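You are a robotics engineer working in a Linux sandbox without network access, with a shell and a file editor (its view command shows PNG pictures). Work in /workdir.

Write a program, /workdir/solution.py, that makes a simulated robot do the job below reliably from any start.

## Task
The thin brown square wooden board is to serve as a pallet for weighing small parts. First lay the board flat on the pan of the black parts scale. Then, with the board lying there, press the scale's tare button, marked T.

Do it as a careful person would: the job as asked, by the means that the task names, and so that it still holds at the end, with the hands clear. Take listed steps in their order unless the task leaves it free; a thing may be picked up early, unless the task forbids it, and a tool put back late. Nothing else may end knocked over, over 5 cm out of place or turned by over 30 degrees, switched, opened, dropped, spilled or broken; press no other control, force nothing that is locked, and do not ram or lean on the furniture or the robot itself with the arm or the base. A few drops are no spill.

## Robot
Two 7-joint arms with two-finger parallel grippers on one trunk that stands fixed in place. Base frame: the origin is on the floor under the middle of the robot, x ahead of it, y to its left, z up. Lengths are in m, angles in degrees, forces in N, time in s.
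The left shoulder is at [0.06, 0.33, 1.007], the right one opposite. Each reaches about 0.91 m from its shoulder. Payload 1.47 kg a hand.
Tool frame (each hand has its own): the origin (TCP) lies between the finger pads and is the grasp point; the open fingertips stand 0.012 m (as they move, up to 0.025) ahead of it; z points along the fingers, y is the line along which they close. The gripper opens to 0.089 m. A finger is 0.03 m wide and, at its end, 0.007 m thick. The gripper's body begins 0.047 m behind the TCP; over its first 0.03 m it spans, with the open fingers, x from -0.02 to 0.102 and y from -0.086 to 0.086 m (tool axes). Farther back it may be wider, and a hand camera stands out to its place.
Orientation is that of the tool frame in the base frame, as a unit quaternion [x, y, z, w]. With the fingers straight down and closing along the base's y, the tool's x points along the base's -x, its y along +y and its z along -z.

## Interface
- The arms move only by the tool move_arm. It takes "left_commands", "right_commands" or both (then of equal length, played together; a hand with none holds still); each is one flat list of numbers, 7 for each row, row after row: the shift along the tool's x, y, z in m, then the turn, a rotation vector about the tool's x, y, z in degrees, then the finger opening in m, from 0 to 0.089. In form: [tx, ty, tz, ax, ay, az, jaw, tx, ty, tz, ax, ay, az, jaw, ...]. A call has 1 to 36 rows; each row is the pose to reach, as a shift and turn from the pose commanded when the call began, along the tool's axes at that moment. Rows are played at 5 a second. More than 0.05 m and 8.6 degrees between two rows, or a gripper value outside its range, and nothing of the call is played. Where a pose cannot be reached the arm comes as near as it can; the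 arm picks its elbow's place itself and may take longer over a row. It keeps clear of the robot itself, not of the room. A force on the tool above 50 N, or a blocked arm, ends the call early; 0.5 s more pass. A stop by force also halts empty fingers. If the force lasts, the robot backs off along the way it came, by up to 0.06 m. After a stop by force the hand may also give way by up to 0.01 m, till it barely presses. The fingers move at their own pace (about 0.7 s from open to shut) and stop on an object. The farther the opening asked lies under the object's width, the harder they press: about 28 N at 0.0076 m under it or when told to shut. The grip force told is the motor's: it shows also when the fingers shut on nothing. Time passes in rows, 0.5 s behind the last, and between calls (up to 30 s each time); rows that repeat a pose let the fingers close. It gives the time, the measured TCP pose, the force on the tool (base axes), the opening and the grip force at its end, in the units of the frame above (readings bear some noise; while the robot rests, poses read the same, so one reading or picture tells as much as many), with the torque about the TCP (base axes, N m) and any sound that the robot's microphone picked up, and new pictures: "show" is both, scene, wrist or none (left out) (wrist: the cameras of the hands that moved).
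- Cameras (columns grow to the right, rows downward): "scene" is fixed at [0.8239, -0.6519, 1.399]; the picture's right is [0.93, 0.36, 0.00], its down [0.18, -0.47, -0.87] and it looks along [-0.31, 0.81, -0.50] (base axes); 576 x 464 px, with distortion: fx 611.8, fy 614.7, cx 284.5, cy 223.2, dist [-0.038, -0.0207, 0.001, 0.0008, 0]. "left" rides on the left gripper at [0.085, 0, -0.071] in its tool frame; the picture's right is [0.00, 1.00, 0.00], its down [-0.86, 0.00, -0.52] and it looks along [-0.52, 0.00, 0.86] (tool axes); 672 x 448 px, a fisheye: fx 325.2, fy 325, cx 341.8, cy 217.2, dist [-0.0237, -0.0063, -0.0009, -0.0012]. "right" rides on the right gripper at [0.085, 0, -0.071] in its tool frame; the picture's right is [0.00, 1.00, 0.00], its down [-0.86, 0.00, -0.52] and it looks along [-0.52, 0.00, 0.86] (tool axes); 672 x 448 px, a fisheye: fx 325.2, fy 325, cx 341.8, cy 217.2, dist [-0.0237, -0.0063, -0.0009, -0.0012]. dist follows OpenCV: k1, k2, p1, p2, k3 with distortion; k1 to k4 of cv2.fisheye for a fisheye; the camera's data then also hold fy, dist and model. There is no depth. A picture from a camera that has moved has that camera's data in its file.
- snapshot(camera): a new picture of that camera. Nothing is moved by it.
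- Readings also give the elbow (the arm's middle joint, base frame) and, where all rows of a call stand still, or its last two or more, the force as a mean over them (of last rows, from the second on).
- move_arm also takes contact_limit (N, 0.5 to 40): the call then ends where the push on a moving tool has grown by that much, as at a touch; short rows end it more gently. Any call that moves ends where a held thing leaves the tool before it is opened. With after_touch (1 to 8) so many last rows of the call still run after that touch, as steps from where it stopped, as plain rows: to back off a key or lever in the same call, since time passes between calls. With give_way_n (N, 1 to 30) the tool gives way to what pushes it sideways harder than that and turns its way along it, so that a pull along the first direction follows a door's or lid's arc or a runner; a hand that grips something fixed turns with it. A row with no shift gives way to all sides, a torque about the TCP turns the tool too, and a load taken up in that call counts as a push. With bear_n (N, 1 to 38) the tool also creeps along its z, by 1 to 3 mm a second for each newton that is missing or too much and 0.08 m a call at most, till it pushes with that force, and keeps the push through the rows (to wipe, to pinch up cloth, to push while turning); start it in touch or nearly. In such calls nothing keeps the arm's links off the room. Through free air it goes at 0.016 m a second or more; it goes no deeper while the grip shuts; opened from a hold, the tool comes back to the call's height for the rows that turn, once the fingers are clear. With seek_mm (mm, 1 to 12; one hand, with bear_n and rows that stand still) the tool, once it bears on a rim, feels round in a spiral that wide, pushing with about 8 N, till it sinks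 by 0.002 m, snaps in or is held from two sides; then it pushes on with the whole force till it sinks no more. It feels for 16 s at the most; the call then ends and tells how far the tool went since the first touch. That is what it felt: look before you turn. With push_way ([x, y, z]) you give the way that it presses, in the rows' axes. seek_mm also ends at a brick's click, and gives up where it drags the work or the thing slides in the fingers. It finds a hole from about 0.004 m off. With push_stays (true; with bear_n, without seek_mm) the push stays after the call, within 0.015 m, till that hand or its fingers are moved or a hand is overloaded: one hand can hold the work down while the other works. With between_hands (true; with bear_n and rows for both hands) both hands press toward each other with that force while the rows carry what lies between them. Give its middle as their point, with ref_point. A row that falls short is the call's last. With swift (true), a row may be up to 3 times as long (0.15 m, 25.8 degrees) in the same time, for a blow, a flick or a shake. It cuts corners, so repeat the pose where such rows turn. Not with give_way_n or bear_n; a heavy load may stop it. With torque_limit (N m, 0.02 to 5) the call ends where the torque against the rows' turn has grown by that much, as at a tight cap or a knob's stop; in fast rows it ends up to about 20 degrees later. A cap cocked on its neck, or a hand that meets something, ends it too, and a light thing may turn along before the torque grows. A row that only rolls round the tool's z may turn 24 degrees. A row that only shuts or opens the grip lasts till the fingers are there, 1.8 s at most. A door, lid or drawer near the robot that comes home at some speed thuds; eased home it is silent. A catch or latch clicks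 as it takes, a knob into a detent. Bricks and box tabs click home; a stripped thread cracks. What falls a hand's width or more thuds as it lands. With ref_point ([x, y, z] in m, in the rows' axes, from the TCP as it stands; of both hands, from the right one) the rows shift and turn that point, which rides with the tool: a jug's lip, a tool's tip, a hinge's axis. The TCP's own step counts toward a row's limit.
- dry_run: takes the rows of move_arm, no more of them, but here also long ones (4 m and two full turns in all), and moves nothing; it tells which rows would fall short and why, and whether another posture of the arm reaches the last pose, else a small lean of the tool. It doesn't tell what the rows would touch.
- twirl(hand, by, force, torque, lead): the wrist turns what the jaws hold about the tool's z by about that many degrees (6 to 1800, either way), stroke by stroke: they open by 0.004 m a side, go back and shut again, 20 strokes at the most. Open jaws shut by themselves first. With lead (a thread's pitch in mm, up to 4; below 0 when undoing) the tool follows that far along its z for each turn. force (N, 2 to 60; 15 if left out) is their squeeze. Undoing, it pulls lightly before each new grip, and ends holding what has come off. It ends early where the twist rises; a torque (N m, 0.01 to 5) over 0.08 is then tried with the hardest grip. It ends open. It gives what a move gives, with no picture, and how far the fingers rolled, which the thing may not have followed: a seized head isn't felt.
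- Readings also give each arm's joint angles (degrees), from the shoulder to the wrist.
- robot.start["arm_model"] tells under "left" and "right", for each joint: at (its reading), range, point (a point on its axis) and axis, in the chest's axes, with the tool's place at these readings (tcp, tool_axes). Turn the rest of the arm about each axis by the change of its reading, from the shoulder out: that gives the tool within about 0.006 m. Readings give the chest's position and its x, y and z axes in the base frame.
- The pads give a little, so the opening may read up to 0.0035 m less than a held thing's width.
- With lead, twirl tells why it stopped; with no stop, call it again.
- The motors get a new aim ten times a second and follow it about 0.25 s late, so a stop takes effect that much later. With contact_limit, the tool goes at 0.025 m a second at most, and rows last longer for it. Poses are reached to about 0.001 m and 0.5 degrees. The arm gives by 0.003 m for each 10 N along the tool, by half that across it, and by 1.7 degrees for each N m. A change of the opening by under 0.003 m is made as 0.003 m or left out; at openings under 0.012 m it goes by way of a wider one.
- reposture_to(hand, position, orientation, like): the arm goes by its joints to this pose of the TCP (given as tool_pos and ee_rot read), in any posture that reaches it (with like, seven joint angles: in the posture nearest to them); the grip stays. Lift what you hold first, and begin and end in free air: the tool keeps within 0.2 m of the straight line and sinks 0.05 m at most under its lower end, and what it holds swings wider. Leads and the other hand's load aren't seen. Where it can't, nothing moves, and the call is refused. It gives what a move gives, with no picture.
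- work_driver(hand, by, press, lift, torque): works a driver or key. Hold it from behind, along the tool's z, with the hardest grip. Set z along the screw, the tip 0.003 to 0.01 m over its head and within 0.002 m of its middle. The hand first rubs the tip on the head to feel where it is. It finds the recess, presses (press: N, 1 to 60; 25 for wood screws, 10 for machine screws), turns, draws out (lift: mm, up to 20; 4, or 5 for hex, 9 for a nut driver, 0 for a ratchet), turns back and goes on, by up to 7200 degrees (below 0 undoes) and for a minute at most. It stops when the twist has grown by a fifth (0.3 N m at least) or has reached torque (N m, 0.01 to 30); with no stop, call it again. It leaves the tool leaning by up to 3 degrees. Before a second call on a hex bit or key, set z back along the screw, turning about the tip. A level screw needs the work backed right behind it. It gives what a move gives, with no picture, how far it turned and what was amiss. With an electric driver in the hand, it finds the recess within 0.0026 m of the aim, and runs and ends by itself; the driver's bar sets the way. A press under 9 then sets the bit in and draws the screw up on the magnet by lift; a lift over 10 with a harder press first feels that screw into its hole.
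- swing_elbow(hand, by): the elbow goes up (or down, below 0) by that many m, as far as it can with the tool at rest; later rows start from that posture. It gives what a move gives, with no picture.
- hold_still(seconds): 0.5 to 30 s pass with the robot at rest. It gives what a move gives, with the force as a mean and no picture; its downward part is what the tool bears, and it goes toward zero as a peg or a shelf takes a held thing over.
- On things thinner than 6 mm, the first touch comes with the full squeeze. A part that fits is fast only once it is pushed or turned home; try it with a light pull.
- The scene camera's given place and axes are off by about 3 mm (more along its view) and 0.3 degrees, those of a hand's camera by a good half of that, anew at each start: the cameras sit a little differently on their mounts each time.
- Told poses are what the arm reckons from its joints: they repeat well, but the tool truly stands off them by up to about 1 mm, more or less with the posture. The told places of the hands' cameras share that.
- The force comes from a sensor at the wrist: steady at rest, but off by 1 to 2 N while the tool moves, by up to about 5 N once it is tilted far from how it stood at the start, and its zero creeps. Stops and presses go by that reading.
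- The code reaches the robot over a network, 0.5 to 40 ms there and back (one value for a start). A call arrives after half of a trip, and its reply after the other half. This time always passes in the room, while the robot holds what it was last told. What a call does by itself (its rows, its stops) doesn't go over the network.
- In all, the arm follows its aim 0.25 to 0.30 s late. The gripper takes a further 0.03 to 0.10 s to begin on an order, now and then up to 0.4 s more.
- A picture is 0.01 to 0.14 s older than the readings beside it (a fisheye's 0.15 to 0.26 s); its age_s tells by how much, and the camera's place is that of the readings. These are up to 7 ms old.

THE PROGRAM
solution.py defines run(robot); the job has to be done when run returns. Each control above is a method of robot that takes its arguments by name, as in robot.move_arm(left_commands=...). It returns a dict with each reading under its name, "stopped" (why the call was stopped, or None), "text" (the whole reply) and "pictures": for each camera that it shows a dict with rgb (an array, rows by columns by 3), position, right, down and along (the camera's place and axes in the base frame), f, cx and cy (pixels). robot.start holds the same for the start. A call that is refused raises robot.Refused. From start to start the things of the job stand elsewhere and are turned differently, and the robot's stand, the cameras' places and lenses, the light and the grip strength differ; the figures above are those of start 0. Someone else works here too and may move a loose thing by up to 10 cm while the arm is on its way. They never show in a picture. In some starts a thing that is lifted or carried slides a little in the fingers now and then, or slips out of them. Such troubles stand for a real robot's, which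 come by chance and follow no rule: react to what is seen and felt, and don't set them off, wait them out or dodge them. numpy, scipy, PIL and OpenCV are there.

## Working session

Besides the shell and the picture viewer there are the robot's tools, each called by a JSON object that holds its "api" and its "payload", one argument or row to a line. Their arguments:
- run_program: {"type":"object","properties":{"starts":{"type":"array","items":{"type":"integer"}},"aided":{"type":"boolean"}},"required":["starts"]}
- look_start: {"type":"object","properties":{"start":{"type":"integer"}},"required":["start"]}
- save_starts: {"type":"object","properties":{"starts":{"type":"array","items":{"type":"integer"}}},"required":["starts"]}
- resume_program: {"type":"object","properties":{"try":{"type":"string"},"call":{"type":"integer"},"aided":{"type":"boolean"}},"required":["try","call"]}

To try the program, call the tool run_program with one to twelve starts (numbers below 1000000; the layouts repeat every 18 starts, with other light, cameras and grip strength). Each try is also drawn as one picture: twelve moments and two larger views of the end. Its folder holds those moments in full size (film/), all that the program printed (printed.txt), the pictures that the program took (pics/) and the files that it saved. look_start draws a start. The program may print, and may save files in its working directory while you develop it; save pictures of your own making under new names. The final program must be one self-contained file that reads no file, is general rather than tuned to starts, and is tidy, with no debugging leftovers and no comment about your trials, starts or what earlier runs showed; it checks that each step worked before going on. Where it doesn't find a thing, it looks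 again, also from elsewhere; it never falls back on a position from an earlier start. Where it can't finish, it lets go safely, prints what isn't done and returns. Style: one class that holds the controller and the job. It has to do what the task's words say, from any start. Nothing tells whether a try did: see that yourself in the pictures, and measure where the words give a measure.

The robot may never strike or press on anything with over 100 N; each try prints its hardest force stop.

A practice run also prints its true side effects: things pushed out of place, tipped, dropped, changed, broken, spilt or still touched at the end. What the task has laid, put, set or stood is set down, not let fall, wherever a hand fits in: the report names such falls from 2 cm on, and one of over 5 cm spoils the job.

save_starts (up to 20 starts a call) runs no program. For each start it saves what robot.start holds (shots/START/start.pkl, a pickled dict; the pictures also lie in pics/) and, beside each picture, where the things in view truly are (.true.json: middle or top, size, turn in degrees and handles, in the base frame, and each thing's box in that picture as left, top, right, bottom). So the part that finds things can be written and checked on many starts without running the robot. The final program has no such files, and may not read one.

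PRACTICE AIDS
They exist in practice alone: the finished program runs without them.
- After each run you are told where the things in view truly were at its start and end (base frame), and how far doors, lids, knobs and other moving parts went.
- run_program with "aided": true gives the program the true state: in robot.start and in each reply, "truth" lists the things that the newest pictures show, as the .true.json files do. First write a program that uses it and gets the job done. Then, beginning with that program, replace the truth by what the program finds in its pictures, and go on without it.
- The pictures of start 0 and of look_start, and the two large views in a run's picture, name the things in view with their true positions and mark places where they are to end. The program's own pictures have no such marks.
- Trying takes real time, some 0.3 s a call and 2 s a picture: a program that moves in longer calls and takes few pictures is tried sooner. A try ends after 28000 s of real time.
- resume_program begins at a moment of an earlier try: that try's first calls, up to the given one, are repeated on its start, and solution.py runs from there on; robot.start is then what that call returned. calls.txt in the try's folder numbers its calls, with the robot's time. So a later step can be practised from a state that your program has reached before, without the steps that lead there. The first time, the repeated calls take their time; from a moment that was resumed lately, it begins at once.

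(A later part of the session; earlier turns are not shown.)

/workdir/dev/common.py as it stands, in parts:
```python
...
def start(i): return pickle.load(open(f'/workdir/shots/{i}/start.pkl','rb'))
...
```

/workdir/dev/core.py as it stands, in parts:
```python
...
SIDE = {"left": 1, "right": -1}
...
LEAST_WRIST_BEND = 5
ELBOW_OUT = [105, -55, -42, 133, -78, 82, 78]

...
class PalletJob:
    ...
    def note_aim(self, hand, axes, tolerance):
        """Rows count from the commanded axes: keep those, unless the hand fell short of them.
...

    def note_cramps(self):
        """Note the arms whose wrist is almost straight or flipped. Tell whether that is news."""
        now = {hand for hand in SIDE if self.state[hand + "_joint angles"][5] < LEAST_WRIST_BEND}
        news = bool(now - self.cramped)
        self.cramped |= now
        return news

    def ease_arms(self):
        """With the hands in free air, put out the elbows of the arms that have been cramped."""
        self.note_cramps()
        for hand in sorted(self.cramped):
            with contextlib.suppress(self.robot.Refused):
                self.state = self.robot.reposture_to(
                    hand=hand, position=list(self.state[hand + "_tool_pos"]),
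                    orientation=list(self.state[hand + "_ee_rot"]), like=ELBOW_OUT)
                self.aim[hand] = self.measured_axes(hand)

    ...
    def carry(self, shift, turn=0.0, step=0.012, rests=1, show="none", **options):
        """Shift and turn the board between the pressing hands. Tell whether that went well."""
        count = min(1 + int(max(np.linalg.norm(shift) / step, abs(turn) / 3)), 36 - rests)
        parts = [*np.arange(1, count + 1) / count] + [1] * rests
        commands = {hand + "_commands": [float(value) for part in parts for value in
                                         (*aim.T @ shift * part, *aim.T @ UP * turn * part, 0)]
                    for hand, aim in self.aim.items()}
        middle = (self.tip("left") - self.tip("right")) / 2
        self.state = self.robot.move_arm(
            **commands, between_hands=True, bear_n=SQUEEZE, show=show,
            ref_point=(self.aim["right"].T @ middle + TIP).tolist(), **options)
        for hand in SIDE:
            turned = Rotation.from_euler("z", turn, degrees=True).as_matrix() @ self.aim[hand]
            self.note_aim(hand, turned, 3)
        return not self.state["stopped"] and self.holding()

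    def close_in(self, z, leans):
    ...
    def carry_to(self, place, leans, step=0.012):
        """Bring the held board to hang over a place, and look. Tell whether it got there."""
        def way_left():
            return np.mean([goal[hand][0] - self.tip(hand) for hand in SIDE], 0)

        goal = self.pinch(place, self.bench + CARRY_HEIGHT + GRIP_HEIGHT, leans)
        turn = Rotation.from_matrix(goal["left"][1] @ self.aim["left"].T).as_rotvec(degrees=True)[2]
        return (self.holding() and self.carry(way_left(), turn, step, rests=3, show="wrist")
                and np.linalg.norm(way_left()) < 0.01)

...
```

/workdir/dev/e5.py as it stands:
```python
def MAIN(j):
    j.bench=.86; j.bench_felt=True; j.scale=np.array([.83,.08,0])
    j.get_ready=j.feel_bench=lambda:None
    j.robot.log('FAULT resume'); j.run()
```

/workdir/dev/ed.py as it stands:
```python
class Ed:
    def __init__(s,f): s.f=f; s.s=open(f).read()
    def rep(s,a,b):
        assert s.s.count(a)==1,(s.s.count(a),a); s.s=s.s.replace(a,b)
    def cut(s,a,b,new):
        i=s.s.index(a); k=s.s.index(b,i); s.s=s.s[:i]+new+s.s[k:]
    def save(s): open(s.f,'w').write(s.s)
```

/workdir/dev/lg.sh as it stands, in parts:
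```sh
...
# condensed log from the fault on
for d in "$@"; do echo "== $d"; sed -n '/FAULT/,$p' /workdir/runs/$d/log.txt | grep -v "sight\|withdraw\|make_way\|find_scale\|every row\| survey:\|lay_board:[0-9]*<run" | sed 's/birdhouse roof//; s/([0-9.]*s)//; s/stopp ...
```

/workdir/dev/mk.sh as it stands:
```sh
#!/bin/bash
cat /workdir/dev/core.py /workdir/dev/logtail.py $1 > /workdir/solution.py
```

```bash
cd /workdir; cat runs/023_start223/log.txt | cut -c1-230 | grep -v "find_"
```

```text
FAULT
1 survey:489<MAIN:1002 t25 l[ 470  141 1100] r[ 470 -140 1100] F[0 1 0] F[0 0 0] j6 [41, 37] 
look ('l', [32, -33, 1, 138, -35, 41, 52], [-0.04, 0.39, 1.28]) ('r', [16, -35, 14, 139, -22, 37, 43], [-0.06, -0.35, 1.28])
2 dry every row is in reach
{'left': 30, 'right': 45} [array([ 0.598,  0.026, 21.5  ]), array([ 0.803, -0.014,  0.   ]), array([0.854, 0.081, 0.   ])]
3 MAIN:1010<run:997 t31 l[ 470  141 1100] r[ 470 -140 1100]  j6 [82, 37] 
t_tool_pos: [0.4635, -0.1403, 1.1279]
right_ee_rot: [0.924, 0.0, 0.382, 0.0]
right_contact_force: [-0.1, -0.1, 0.4]
right_torque: [-0.01, 0.04, 0.03]
right_opening: 0.0
right_finger_force: 22.7
right_joint angles: [15.5, -34.6, 14.1, 138.8, -21.8, 36.7, 43.2]
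right_elbow: [-0.063, -0.351, 1.2769]
chest position: [-0.0, 0.0002, 1.0071]
chest axes: [[1.0, 0.0, 0.0], [0.0, 1.0, 0.0], [0.0, 0.0, 1.0]]
4 MAIN:1010<run:997 t34 l[ 470  140 1100] r[ 470 -141 1100]  j6 [82, 82] 
[0.4632, -0.1407, 1.128]
right_ee_rot: [0.924, 0.001, 0.382, -0.002]
right_contact_force: [-0.1, 0.1, 0.7]
right_torque: [-0.04, 0.07, 0.01]
right_opening: 0.0
right_finger_force: 22.9
right_joint angles: [-75.1, 55.3, 137.8, 132.9, -77.1, 81.8, 77.1]
right_elbow: [0.1499, -0.5321, 1.2059]
chest position: [-0.0, 0.0002, 1.0071]
chest axes: [[1.0, -0.0001, 0.0], [0.0001, 1.0, 0.0], [0.0, 0.0, 1.0]]
rep ('l', [-75, 55, 138, 133, -77, 82, 77], [0.15, 0.53, 1.21]) ('r', [-75, 55, 138, 133, -77, 82, 77], [0.15, -0.53, 1.21])
5 MAIN:1015<run:997 t36 l[558 106 930] r[627 -59 929] F[0 0 0] F[0 0 0] j6 [67, 47] 
[ 0.598  0.026 21.5  ] ('l', [-52, 47, 98, 122, -81, 67, 97], [0.23, 0.46, 1.21]) ('r', [-52, 68, 92, 119, -103, 47, 57], [0.27, -0.51, 1.12])
6 MAIN:1015<run:997 t39 l[795  76 931] r[ 798 -104  931] F[1 0 0] F[0 0 1] j6 [63, 53] 
[ 0.803 -0.014  0.   ] ('l', [-16, 68, 79, 64, -82, 63, 47], [0.34, 0.36, 1.11]) ('r', [-31, 71, 84, 84, -105, 53, 61], [0.33, -0.43, 1.1])
7 MAIN:1015<run:997 t41 l[846 169 930] r[850  -7 930] F[0 0 0] F[0 0 0] j6 [63, 54] 
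[0.854 0.081 0.   ] ('l', [-17, 71, 77, 51, -77, 63, 32], [0.34, 0.36, 1.09]) ('r', [-3, 77, 79, 50, -103, 54, 52], [0.35, -0.29, 1.07])
8 MAIN:1015<run:997 t44 l[790 -61 929] r[ 795 -240  931] F[0 0 0] F[0 0 0] j6 [58, 48] 
[ 0.8  -0.15  0.  ] ('l', [29, 68, 4, 24, -13, 58, 31], [0.31, 0.19, 1.07]) ('r', [-49, 72, 86, 92, -102, 48, 51], [0.28, -0.51, 1.09])
9 MAIN:1015<run:997 t47 l[849 170 931] r[851  -8 930] F[1 0 0] F[0 0 0] j6 [44, 55] 
[0.854 0.081 0.   ] ('l', [5, 52, 11, 54, -8, 44, 11], [0.32, 0.3, 1.15]) ('r', [-3, 77, 80, 50, -103, 55, 52], [0.35, -0.3, 1.06])
10 MAIN:1016<run:997 t50 l[ 469  139 1099] r[ 469 -138 1100] F[1 1 0] F[0 0 0] j6 [37, 85] 
look ('l', [15, -35, 15, 139, -22, 37, 43], [-0.06, 0.35, 1.28]) ('r', [-72, 56, 137, 132, -79, 85, 78], [0.16, -0.53, 1.2])
11 make_way:246<MAIN:1017 t52 r[ 399 -300 1121] F[0 0 0] j6 [37, 107] 
12 make_way:246<MAIN:1017 t54 l[ 400  301 1120] F[0 0 0] j6 [68, 107] 
aside ('l', [20, -45, -8, 133, -12, 68, 15], [-0.1, 0.39, 1.25]) ('r', [-85, 73, 148, 126, -59, 107, 57], [0.11, -0.59, 1.14])
13 MAIN:1018<run:997 t56 l[ 470  140 1099] r[ 471 -140 1100] F[0 0 0] F[0 0 0] j6 [37, 85] 
(0.47, 0.0) ('l', [15, -35, 14, 139, -21, 37, 43], [-0.06, 0.35, 1.28]) ('r', [-72, 57, 137, 132, -79, 85, 78], [0.16, -0.53, 1.2])
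14 MAIN:1018<run:997 t58 l[ 580   40 1101] r[ 579 -241 1100] F[1 0 0] F[0 0 0] j6 [40, 79] 
(0.58, -0.1) ('l', [8, -4, 27, 111, -36, 40, 57], [0.08, 0.3, 1.3]) ('r', [-76, 65, 126, 124, -88, 79, 61], [0.16, -0.56, 1.16])
15 MAIN:1018<run:997 t60 l[ 420  221 1100] r[ 421  -59 1099] F[1 0 0] F[0 0 0] j6 [41, 87] 
(0.42, 0.08) ('l', [18, -53, 5, 151, -17, 41, 31], [-0.13, 0.39, 1.23]) ('r', [-62, 46, 138, 128, -74, 87, 88], [0.18, -0.47, 1.24])
16 MAIN:1018<run:997 t62 l[ 420  -11 1099] r[ 419 -291 1100] F[1 0 0] F[0 0 0] j6 [46, 97] 
(0.42, -0.15) ('l', [8, -25, 41, 124, -24, 46, 62], [-0.03, 0.31, 1.29]) ('r', [-88, 86, 150, 146, -76, 97, 62], [0.09, -0.62, 1.07])
```

```bash
cd /workdir/dev && python - <<'E'
from ed import Ed
e=Ed('core.py')
e.rep('ELBOW_OUT = [105, -55, -42, 133, -78, 82, 78]','ELBOW_OUT = [-75, 55, 138, 133, -78, 82, 78]')
e.cut('    def note_cramps','    def ease_arms','''    def is_cramped(self, hand):
        """Whether an arm's wrist is almost straight or flipped, or a joint is at its end."""
        angles = np.array(self.state[hand + "_joint angles"])
        low, high = np.array(self.robot.start["arm_model"][hand]["range"]).T
        return angles[5] < LEAST_WRIST_BEND or np.minimum(angles - low, high - angles).min() < 1

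    def note_cramps(self):
        """Note the arms that are cramped. Tell whether that is news."""
        now = set(filter(self.is_cramped, SIDE))
        news = bool(now - self.cramped)
        self.cramped |= now
        return news

''')
e.rep('''            self.note_aim(hand, turned, 3)
''','''            self.note_aim(hand, turned, 3)
        self.note_cramps()
''')
e.rep('np.linalg.norm(way_left()) < 0.01)','np.linalg.norm(way_left()) < 0.025)')
e.save()
E
./mk.sh e5.py
```

```text
(no output)
```

{"api": "resume_program", "payload": {
  "try": "018_start223",
  "call": 27,
  "aided": true
}}

```text
start 223: the program ran to its end; ended at 188 s after 54 calls; force stops 0; side effects: none; picture: runs/024_start223/film.png
truly, at the start (base frame, m): birdhouse roof middle [0.594, 0.025, 0.865], turned 22.0 degrees; parts scale pan top [0.848, 0.08, 0.878], turned -90.0 degrees; parts scale tare button middle [0.744, 0.025, 0.879], slid to -0.0 (shut 0.0, open 0.002); wax tin middle [0.59, -0.26, 0.873], turned -90.0 degrees; enamel can middle [0.65, 0.24, 0.921], turned -90.0 degrees
truly, at the end (base frame, m): birdhouse roof middle [0.851, 0.081, 0.883], turned 1.0 degrees; parts scale pan top [0.848, 0.08, 0.878], turned -90.0 degrees; parts scale tare button middle [0.744, 0.025, 0.879], slid to -0.0 (shut 0.0, open 0.002); enamel can middle [0.65, 0.24, 0.921], turned -90.0 degrees; wax tin middle [0.59, -0.26, 0.873], turned -90.0 degrees
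truly, parts that move: parts scale tare button slides from 0 (shut) to 2 (open) mm: -0 at the start, -0 to 2 on the way, -0 at the end; paint mixer door turns from 0 (shut) to 105 (open) degrees: 0 at the start, 0 to 0 on the way, 0 at the end; paint mixer timer turns from 0 (shut) to 270 (open) degrees: 0 at the start, 0 to 0 on the way, 0 at the end; knobs drawer slides from 0 (shut) to 408 (open) mm: 0 at the start, 0 to 0 on the way, 0 at the end; 19 mm bearing drawer slides from 0 (shut) to 115 (open) mm: 0 at the start, 0 to 0 on the way, 0 at the end; 16 mm bearing drawer slides from 0 (shut) to 115 (open) mm: 0 at the start, 0 to 0 on the way, 0 at the end; 22 mm bearing drawer slides from 0 (shut) to 115 (open) mm: 0 at the start, 0 to 0 on the way, 0 at the end; 26 mm bearing drawer slides from 0 (shut) to 115 (open) mm: 0 at the start, 0 to 0 on the way, 0 at the end
Done: the board lies on the pan and the scale is tared.
```

```bash
cd /workdir; dev/mk.sh; grep -c . runs/024_start223/log.txt; grep "reach\|STOP\|stopped" runs/024_start223/log.txt | grep -v "every row" | cut -c1-160
```

```text
94
8 feel_down:263<slide_board:724 t85 r[790   2 890] F[0 0 2] j6 [68, 58] stopped in row 5 (right hand): the force on the tool changed by as much as  heard: click
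20 feel_down:263<slide_board:724 t112 r[780 -98 870] F[0 0 1] j6 [68, 75] stopped in row 8 (right hand): the force on the tool changed by as much as 
40 carry:747<set_down:815 t157 l[847 157 879] r[849   6 880] F[0 2 0] F[ 0 -1  1] j6 [20, 51] stopped in row 9 (left hand): the force on the tool changed by as 
49 feel_down:263<press_tare:905 t179 r[747  28 880] F[0 0 2] j6 [67, 67] stopped in row 5 (right hand): the force on the tool changed by as much as  heard: clic
```

{"api": "run_program", "payload": {
  "starts": [223,226,241,244]
}}

```text
start 223: the program ran to its end; ended at 108 s after 44 calls; force stops 0; side effects: none; picture: runs/025_start223/film.png
truly, at the start (base frame, m): birdhouse roof middle [0.594, 0.025, 0.865], turned 22.0 degrees; parts scale pan top [0.848, 0.08, 0.878], turned -90.0 degrees; parts scale tare button middle [0.744, 0.025, 0.879], slid to -0.0 (shut 0.0, open 0.002); wax tin middle [0.59, -0.26, 0.873], turned -90.0 degrees; enamel can middle [0.65, 0.24, 0.921], turned -90.0 degrees
truly, at the end (base frame, m): birdhouse roof middle [0.85, 0.081, 0.883], turned 2.0 degrees; parts scale pan top [0.848, 0.08, 0.878], turned -90.0 degrees; parts scale tare button middle [0.744, 0.025, 0.879], slid to -0.0 (shut 0.0, open 0.002); enamel can middle [0.65, 0.24, 0.921], turned -90.0 degrees; wax tin middle [0.59, -0.26, 0.873], turned -90.0 degrees
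truly, parts that move: parts scale tare button slides from 0 (shut) to 2 (open) mm: -0 at the start, -0 to 2 on the way, -0 at the end; paint mixer door turns from 0 (shut) to 105 (open) degrees: 0 at the start, 0 to 0 on the way, 0 at the end; paint mixer timer turns from 0 (shut) to 270 (open) degrees: 0 at the start, 0 to 0 on the way, 0 at the end; knobs drawer slides from 0 (shut) to 408 (open) mm: 0 at the start, 0 to 0 on the way, 0 at the end; shims drawer slides from 0 (shut) to 408 (open) mm: 0 at the start, 0 to 0 on the way, 0 at the end; bits drawer slides from 0 (shut) to 408 (open) mm: 0 at the start, 0 to 0 on the way, 0 at the end; 22 mm bearing drawer slides from 0 (shut) to 115 (open) mm: 0 at the start, 0 to 0 on the way, 0 at the end; 26 mm bearing drawer slides from 0 (shut) to 115 (open) mm: 0 at the start, 0 to 0 on the way, 0 at the end
Done: the board lies on the pan and the scale is tared.

start 226: the program ran to its end; ended at 90 s after 35 calls; force stops 0; side effects: none; picture: runs/025_start226/film.png
truly, at the start (base frame, m): birdhouse roof middle [0.567, -0.08, 0.865], turned -58.0 degrees; parts scale pan top [0.848, 0.03, 0.878], turned -90.0 degrees; parts scale tare button middle [0.744, -0.025, 0.879], slid to -0.0 (shut 0.0, open 0.002); wax tin middle [0.59, -0.31, 0.873], turned -90.0 degrees; enamel can middle [0.65, 0.19, 0.921], turned -90.0 degrees; knobs drawer middle [0.716, -0.2, 0.723], slid to 0.0 (shut 0.0, open 0.408)
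truly, at the end (base frame, m): birdhouse roof middle [0.848, 0.028, 0.883], turned -91.0 degrees; parts scale pan top [0.848, 0.03, 0.878], turned -90.0 degrees; parts scale tare button middle [0.744, -0.025, 0.879], slid to -0.0 (shut 0.0, open 0.002); enamel can middle [0.65, 0.19, 0.921], turned -90.0 degrees; wax tin middle [0.59, -0.31, 0.873], turned -90.0 degrees; paint mixer timer middle [0.704, 0.41, 0.91], turned to 0.0 degrees (shut 0.0, open 270.0); paint mixer door middle [0.721, 0.476, 1.121], turned to 0.0 degrees (shut 0.0, open 105.0)
truly, parts that move: parts scale tare button slides from 0 (shut) to 2 (open) mm: -0 at the start, -0 to 2 on the way, -0 at the end; knobs drawer slides from 0 (shut) to 408 (open) mm: 0 at the start, 0 to 0 on the way, 0 at the end; paint mixer door turns from 0 (shut) to 105 (open) degrees: 0 at the start, 0 to 0 on the way, 0 at the end; paint mixer timer turns from 0 (shut) to 270 (open) degrees: 0 at the start, 0 to 0 on the way, 0 at the end; seeds drawer slides from 0 (shut) to 408 (open) mm: -0 at the start, -0 to -0 on the way, -0 at the end; shims drawer slides from 0 (shut) to 408 (open) mm: 0 at the start, 0 to 0 on the way, 0 at the end; 16 mm bearing drawer slides from 0 (shut) to 115 (open) mm: 0 at the start, 0 to 0 on the way, 0 at the end; M6 washer drawer slides from 0 (shut) to 115 (open) mm: 0 at the start, 0 to 0 on the way, 0 at the end
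Done: the board lies on the pan and the scale is tared.

start 241: the program ran to its end; ended at 106 s after 44 calls; force stops 0; side effects: none; picture: runs/025_start241/film.png
truly, at the start (base frame, m): birdhouse roof middle [0.594, 0.025, 0.865], turned 22.0 degrees; parts scale pan top [0.848, 0.08, 0.878], turned -90.0 degrees; parts scale tare button middle [0.744, 0.025, 0.879], slid to -0.0 (shut 0.0, open 0.002); wax tin middle [0.59, -0.26, 0.873], turned -90.0 degrees; enamel can middle [0.65, 0.24, 0.921], turned -90.0 degrees
truly, at the end (base frame, m): birdhouse roof middle [0.851, 0.082, 0.883], turned 1.0 degrees; parts scale pan top [0.848, 0.08, 0.878], turned -90.0 degrees; parts scale tare button middle [0.744, 0.025, 0.879], slid to -0.0 (shut 0.0, open 0.002); enamel can middle [0.65, 0.24, 0.921], turned -90.0 degrees; wax tin middle [0.59, -0.26, 0.873], turned -90.0 degrees
truly, parts that move: parts scale tare button slides from 0 (shut) to 2 (open) mm: -0 at the start, -0 to 2 on the way, -0 at the end; paint mixer door turns from 0 (shut) to 105 (open) degrees: 0 at the start, 0 to 0 on the way, 0 at the end; paint mixer timer turns from 0 (shut) to 270 (open) degrees: 0 at the start, 0 to 0 on the way, 0 at the end; knobs drawer slides from 0 (shut) to 408 (open) mm: 0 at the start, 0 to 0 on the way, 0 at the end; shims drawer slides from 0 (shut) to 408 (open) mm: 0 at the start, 0 to 0 on the way, 0 at the end; 16 mm bearing drawer slides from 0 (shut) to 115 (open) mm: 0 at the start, 0 to 0 on the way, 0 at the end; 22 mm bearing drawer slides from 0 (shut) to 115 (open) mm: 0 at the start, 0 to 0 on the way, 0 at the end; 19 mm bearing drawer slides from 0 (shut) to 115 (open) mm: 0 at the start,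 0 to 0 on the way, 0 at the end
Done: the board lies on the pan and the scale is tared.

start 244: the program ran to its end; ended at 86 s after 34 calls; force stops 0; side effects: none; picture: runs/025_start244/film.png
truly, at the start (base frame, m): birdhouse roof middle [0.567, -0.08, 0.865], turned -58.0 degrees; parts scale pan top [0.848, 0.03, 0.878], turned -90.0 degrees; parts scale tare button middle [0.744, -0.025, 0.879], slid to -0.0 (shut 0.0, open 0.002); wax tin middle [0.59, -0.31, 0.873], turned -90.0 degrees; enamel can middle [0.65, 0.19, 0.921], turned -90.0 degrees
truly, at the end (base frame, m): birdhouse roof middle [0.85, 0.035, 0.883], turned -90.0 degrees; parts scale pan top [0.848, 0.03, 0.878], turned -90.0 degrees; parts scale tare button middle [0.744, -0.025, 0.879], slid to -0.0 (shut 0.0, open 0.002); enamel can middle [0.65, 0.19, 0.921], turned -90.0 degrees; wax tin middle [0.59, -0.31, 0.873], turned -90.0 degrees; paint mixer timer middle [0.704, 0.41, 0.91], turned to 0.0 degrees (shut 0.0, open 270.0); paint mixer door middle [0.721, 0.476, 1.121], turned to 0.0 degrees (shut 0.0, open 105.0)
truly, parts that move: parts scale tare button slides from 0 (shut) to 2 (open) mm: -0 at the start, -0 to 2 on the way, -0 at the end; paint mixer door turns from 0 (shut) to 105 (open) degrees: 0 at the start, 0 to 0 on the way, 0 at the end; paint mixer timer turns from 0 (shut) to 270 (open) degrees: 0 at the start, 0 to 0 on the way, 0 at the end; knobs drawer slides from 0 (shut) to 408 (open) mm: 0 at the start, 0 to 0 on the way, 0 at the end; seeds drawer slides from 0 (shut) to 408 (open) mm: -0 at the start, -0 to -0 on the way, -0 at the end; shims drawer slides from 0 (shut) to 408 (open) mm: 0 at the start, 0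 to 0 on the way, 0 at the end; 22 mm bearing drawer slides from 0 (shut) to 115 (open) mm: 0 at the start, 0 to 0 on the way, 0 at the end; 19 mm bearing drawer slides from 0 (shut) to 115 (open) mm: 0 at the start, 0 to 0 on the way, 0 at the end
Done: the board lies on the pan and the scale is tared.
```

```bash
cd /workdir; grep -h "heard" runs/022_start223/log.txt runs/024_start223/log.txt runs/025_*/log.txt | cut -c1-260; grep -v "find_\|sight\|TRUTH" runs/025_start223/log.txt | sed 's/<[a-z_]*:[0-9]*//; s/  */ /g' | cut -c1-110; grep -o "j6 \[.*\]" runs/025_start226/log.txt | cut -c4-14 | tr '\n' ' '
```

```text
8 feel_down:257<slide_board:718 t85 r[790   0 890] F[0 0 2] j6 [68, 30] stopped in row 5 (right hand): the force on the tool changed by as much as  heard: click
8 feel_down:263<slide_board:724 t85 r[790   2 890] F[0 0 2] j6 [68, 58] stopped in row 5 (right hand): the force on the tool changed by as much as  heard: click
49 feel_down:263<press_tare:905 t179 r[747  28 880] F[0 0 2] j6 [67, 67] stopped in row 5 (right hand): the force on the tool changed by as much as  heard: click
39 feel_down:263<press_tare:905 t99 r[747  27 880] F[-1  0  2] j6 [68, 68] stopped in row 5 (right hand): the force on the tool changed by as much as  heard: click
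40 bear_down:272<press_tare:908 t100 r[746  28 879] F[-1  0  6] j6 [68, 68]  heard: click
30 feel_down:263<press_tare:905 t81 r[746 -24 879] F[0 0 2] j6 [67, 65] stopped in row 5 (right hand): the force on the tool changed by as much as  heard: click
39 feel_down:263<press_tare:905 t97 r[742  25 881] F[0 0 2] j6 [67, 67] stopped in row 5 (right hand): the force on the tool changed by as much as  heard: click
40 bear_down:272<press_tare:908 t98 r[742  26 879] F[-1 -1  6] j6 [67, 66]  heard: click
29 feel_down:263<press_tare:905 t77 r[744 -22 880] F[0 0 2] j6 [67, 39] stopped in row 6 (right hand): the force on the tool changed by as much as  heard: click
1 get_ready:223 t6 l[ 430 200 1108] r[ 430 -200 1107] F[0 0 0] F[0 0 0] j6 [75, 73] 
2 survey:495 t8 l[ 470 140 1097] r[ 470 -140 1097] F[1 0 0] F[0 0 0] j6 [41, 36] 
3 make_way:252 t13 l[ 400 300 1124] F[0 0 0] j6 [72, 36] 
4 feel_bench:698 t15 r[ 624 -125 895] F[0 0 0] j6 [72, 29] 
5 feel_down:263 t18 r[ 626 -125 860] F[0 0 0] j6 [72, 25] stopped in row 11 (right hand): the force on the too
6 withdraw:259 t21 r[ 625 -125 1031] F[0 0 0] j6 [72, 49] 
7 survey:495 t23 l[ 469 140 1101] r[ 470 -140 1101] F[0 1 0] F[0 0 0] j6 [42, 37] 
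8 lay_board:850 t26 l[ 470 140 1101] r[ 470 -140 1101] F[0 1 0] F[0 0 0] j6 [42, 37] 
9 dry every row is in reach
10 close_in:759 t29 l[557 105 921] r[625 -58 921] F[0 0 0] F[0 0 0] j6 [29, -1] 
11 close_in:765 t32 l[557 107 882] r[625 -58 883] F[0 0 0] F[0 0 0] j6 [24, -8] 
12 feel_down:263 t34 l[557 105 863] r[624 -59 863] F[0 0 0] F[0 0 0] j6 [22, -5] 
13 close_in:770 t35 l[558 106 863] r[624 -59 863] F[0 1 0] F[0 0 0] j6 [22, -5] 
14 withdraw:259 t38 l[ 558 107 1031] r[ 624 -60 1031] F[0 0 0] F[0 0 0] j6 [44, 13] 
15 survey:495 t40 l[ 470 140 1101] r[ 470 -139 1101] F[1 0 0] F[0 0 0] j6 [41, 38] 
16 ease_arms:243 t45 l[ 470 140 1101] r[ 470 -139 1101] j6 [41, 82] 
17 lay_board:850 t46 l[ 470 140 1101] r[ 471 -140 1101] F[1 1 0] F[0 0 0] j6 [41, 82] 
18 dry every row is in reach
19 close_in:759 t50 l[556 106 920] r[625 -59 921] F[0 0 0] F[0 0 0] j6 [29, 46] 
20 close_in:765 t52 l[557 105 883] r[624 -59 883] F[0 0 0] F[0 0 0] j6 [24, 45] 
21 feel_down:263 t53 l[557 105 863] r[626 -59 863] F[0 0 0] F[0 0 0] j6 [22, 44] 
22 close_in:770 t55 l[557 105 863] r[626 -59 863] F[0 0 0] F[0 0 0] j6 [22, 44] 
23 close_in:773 t57 l[560 97 862] r[621 -51 863] F[0 1 0] F[0 0 0] j6 [22, 44] 
24 carry:747 t59 l[565 92 861] r[623 -46 863] F[-6 12 3] F[ 4 -11 2] j6 [24, 46] 
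25 carry:747 t61 l[562 93 899] r[620 -46 902] F[-4 11 -1] F[ 4 -11 0] j6 [29, 47] 
 hangs_well True (0.7s)
26 carry:747 t64 l[625 85 902] r[668 -59 905] F[-3 11 -1] F[ 3 -11 0] j6 [27, 48] 
 hangs_well True (0.6s)
27 carry:747 t69 l[791 60 903] r[796 -89 903] F[ 0 12 0] F[ 0 -12 0] j6 [37, 52] 
 hangs_well True (0.7s)
28 carry:747 t72 l[843 156 903] r[850 6 905] F[ 0 12 0] F[ 0 -12 0] j6 [41, 53] 
 centre_over_pan True (0.3s)
29 carry:747 t75 l[843 156 884] r[851 6 885] F[ 1 12 0] F[ 0 -12 0] j6 [38, 51] 
30 carry:747 t77 l[844 156 879] r[851 5 881] F[1 2 1] F[ 0 -2 0] j6 [38, 51] stopped in row 9 (left hand): the
31 set_down:817 t78 l[843 163 879] r[851 -2 881] F[1 0 0] F[0 0 0] j6 [37, 51] 
32 set_down:817 t80 l[842 171 879] r[851 -10 881] F[0 0 0] F[0 0 0] j6 [36, 50] 
33 withdraw:259 t82 l[ 843 171 1031] r[ 851 -11 1031] F[1 0 0] F[0 0 0] j6 [48, 57] 
34 survey:495 t86 l[ 470 140 1101] r[ 470 -139 1101] F[1 0 0] F[0 0 0] j6 [36, 82] 
35 ease_arms:243 t89 l[ 471 140 1101] r[ 470 -139 1101] j6 [36, 82] 
36 make_way:252 t91 l[ 399 300 1121] F[1 0 0] j6 [68, 82] 
37 inspect_scale:890 t94 r[ 709 26 1006] F[0 0 0] j6 [68, 77] 
38 press_tare:903 t97 r[747 27 890] F[0 0 0] j6 [68, 68] 
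39 feel_down:263 t99 r[747 27 880] F[-1 0 2] j6 [68, 68] stopped in row 5 (right hand): the force on the tool 
40 bear_down:272 t100 r[746 28 879] F[-1 0 6] j6 [68, 68] heard: click
41 press_tare:910 t102 r[747 28 914] F[0 0 0] j6 [68, 70] 
 press_tare True (0.0s)
42 make_way:252 t103 l[ 400 300 1121] F[0 0 0] j6 [68, 70] 
43 inspect_scale:890 t105 r[ 706 27 1006] F[0 0 0] j6 [68, 78] 
 display_shows_zero True (0.0s)
44 run:934<<lambda>:1004 t108 l[ 470 140 1101] r[ 470 -140 1101] F[1 0 0] F[0 0 0] j6 [36, 80] 
[73, 76] [36, 44] [36, 74] [29, 74] [26, 74] [49, 74] [36, 44] [36, 44] [52, 18] [50, 13] [49, 10] [49, 10] [50, 9] [52, 8] [55, 14] [44, 12] [42, 23] [50, 59] [48, 63] [46, 62] [46, 62] [45, 62] [44, 69] [35, 89] [35, 82] [67, 82] [67, 75] [67, 66] [67, 65] [67, 65] [67, 67] [67, 67] [67, 75] [35, 78] 
```

View /workdir/runs/025_start223/film.png

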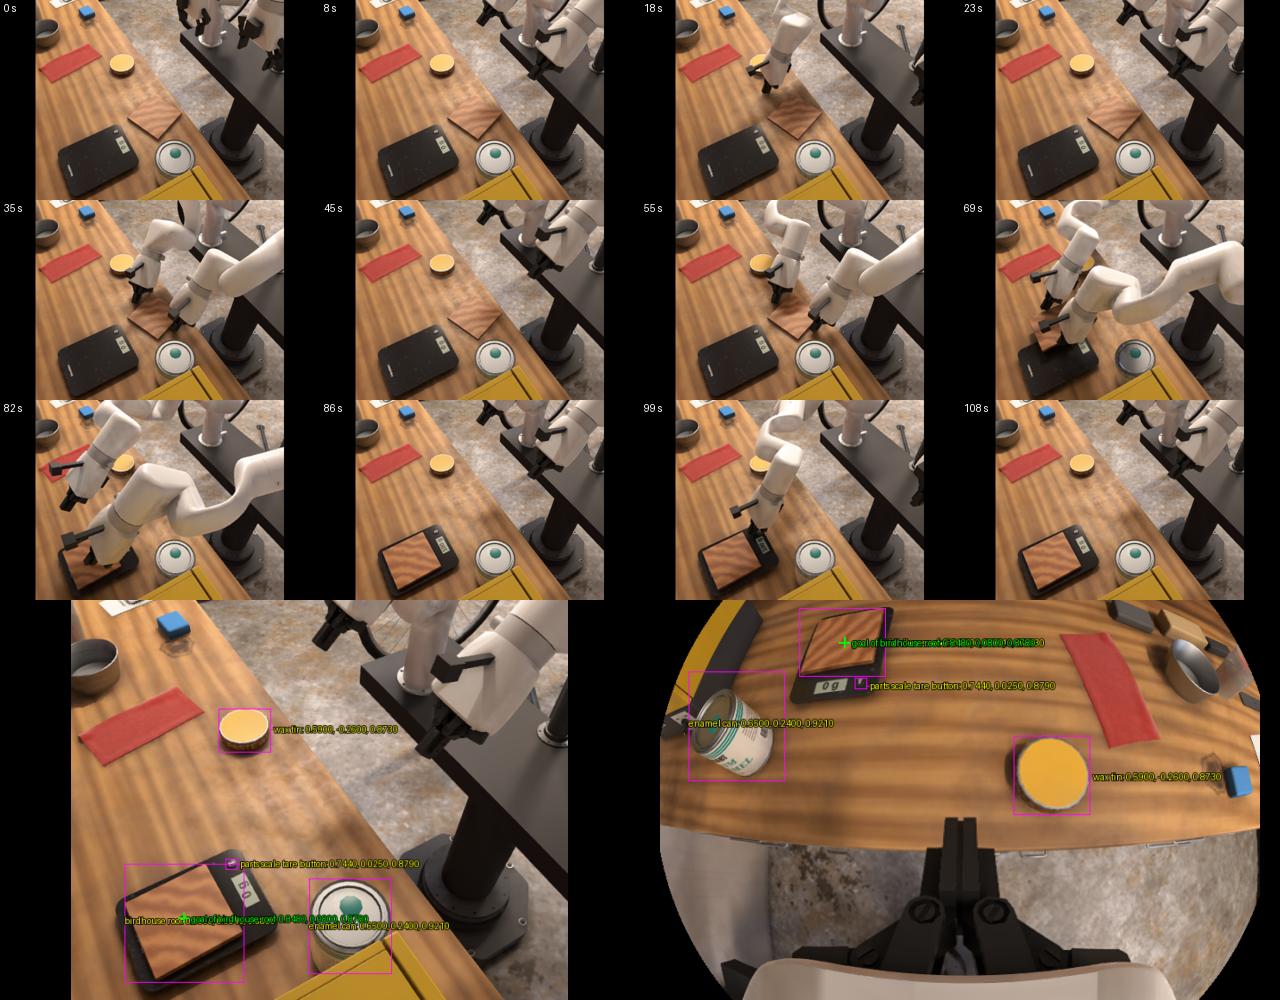

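```bash
cd /workdir; cp dev/core.py solution.py; cp dev/core.py dev/core_v3.py; awk 'length>100' solution.py | wc -l; python -m pyflakes solution.py 2>&1 | head; python -c "import ast;ast.parse(open('solution.py').read())"; grep -n "open(\|pickle\|truth" solution.py
```

```text
0
python3.13: No module named pyflakes
```

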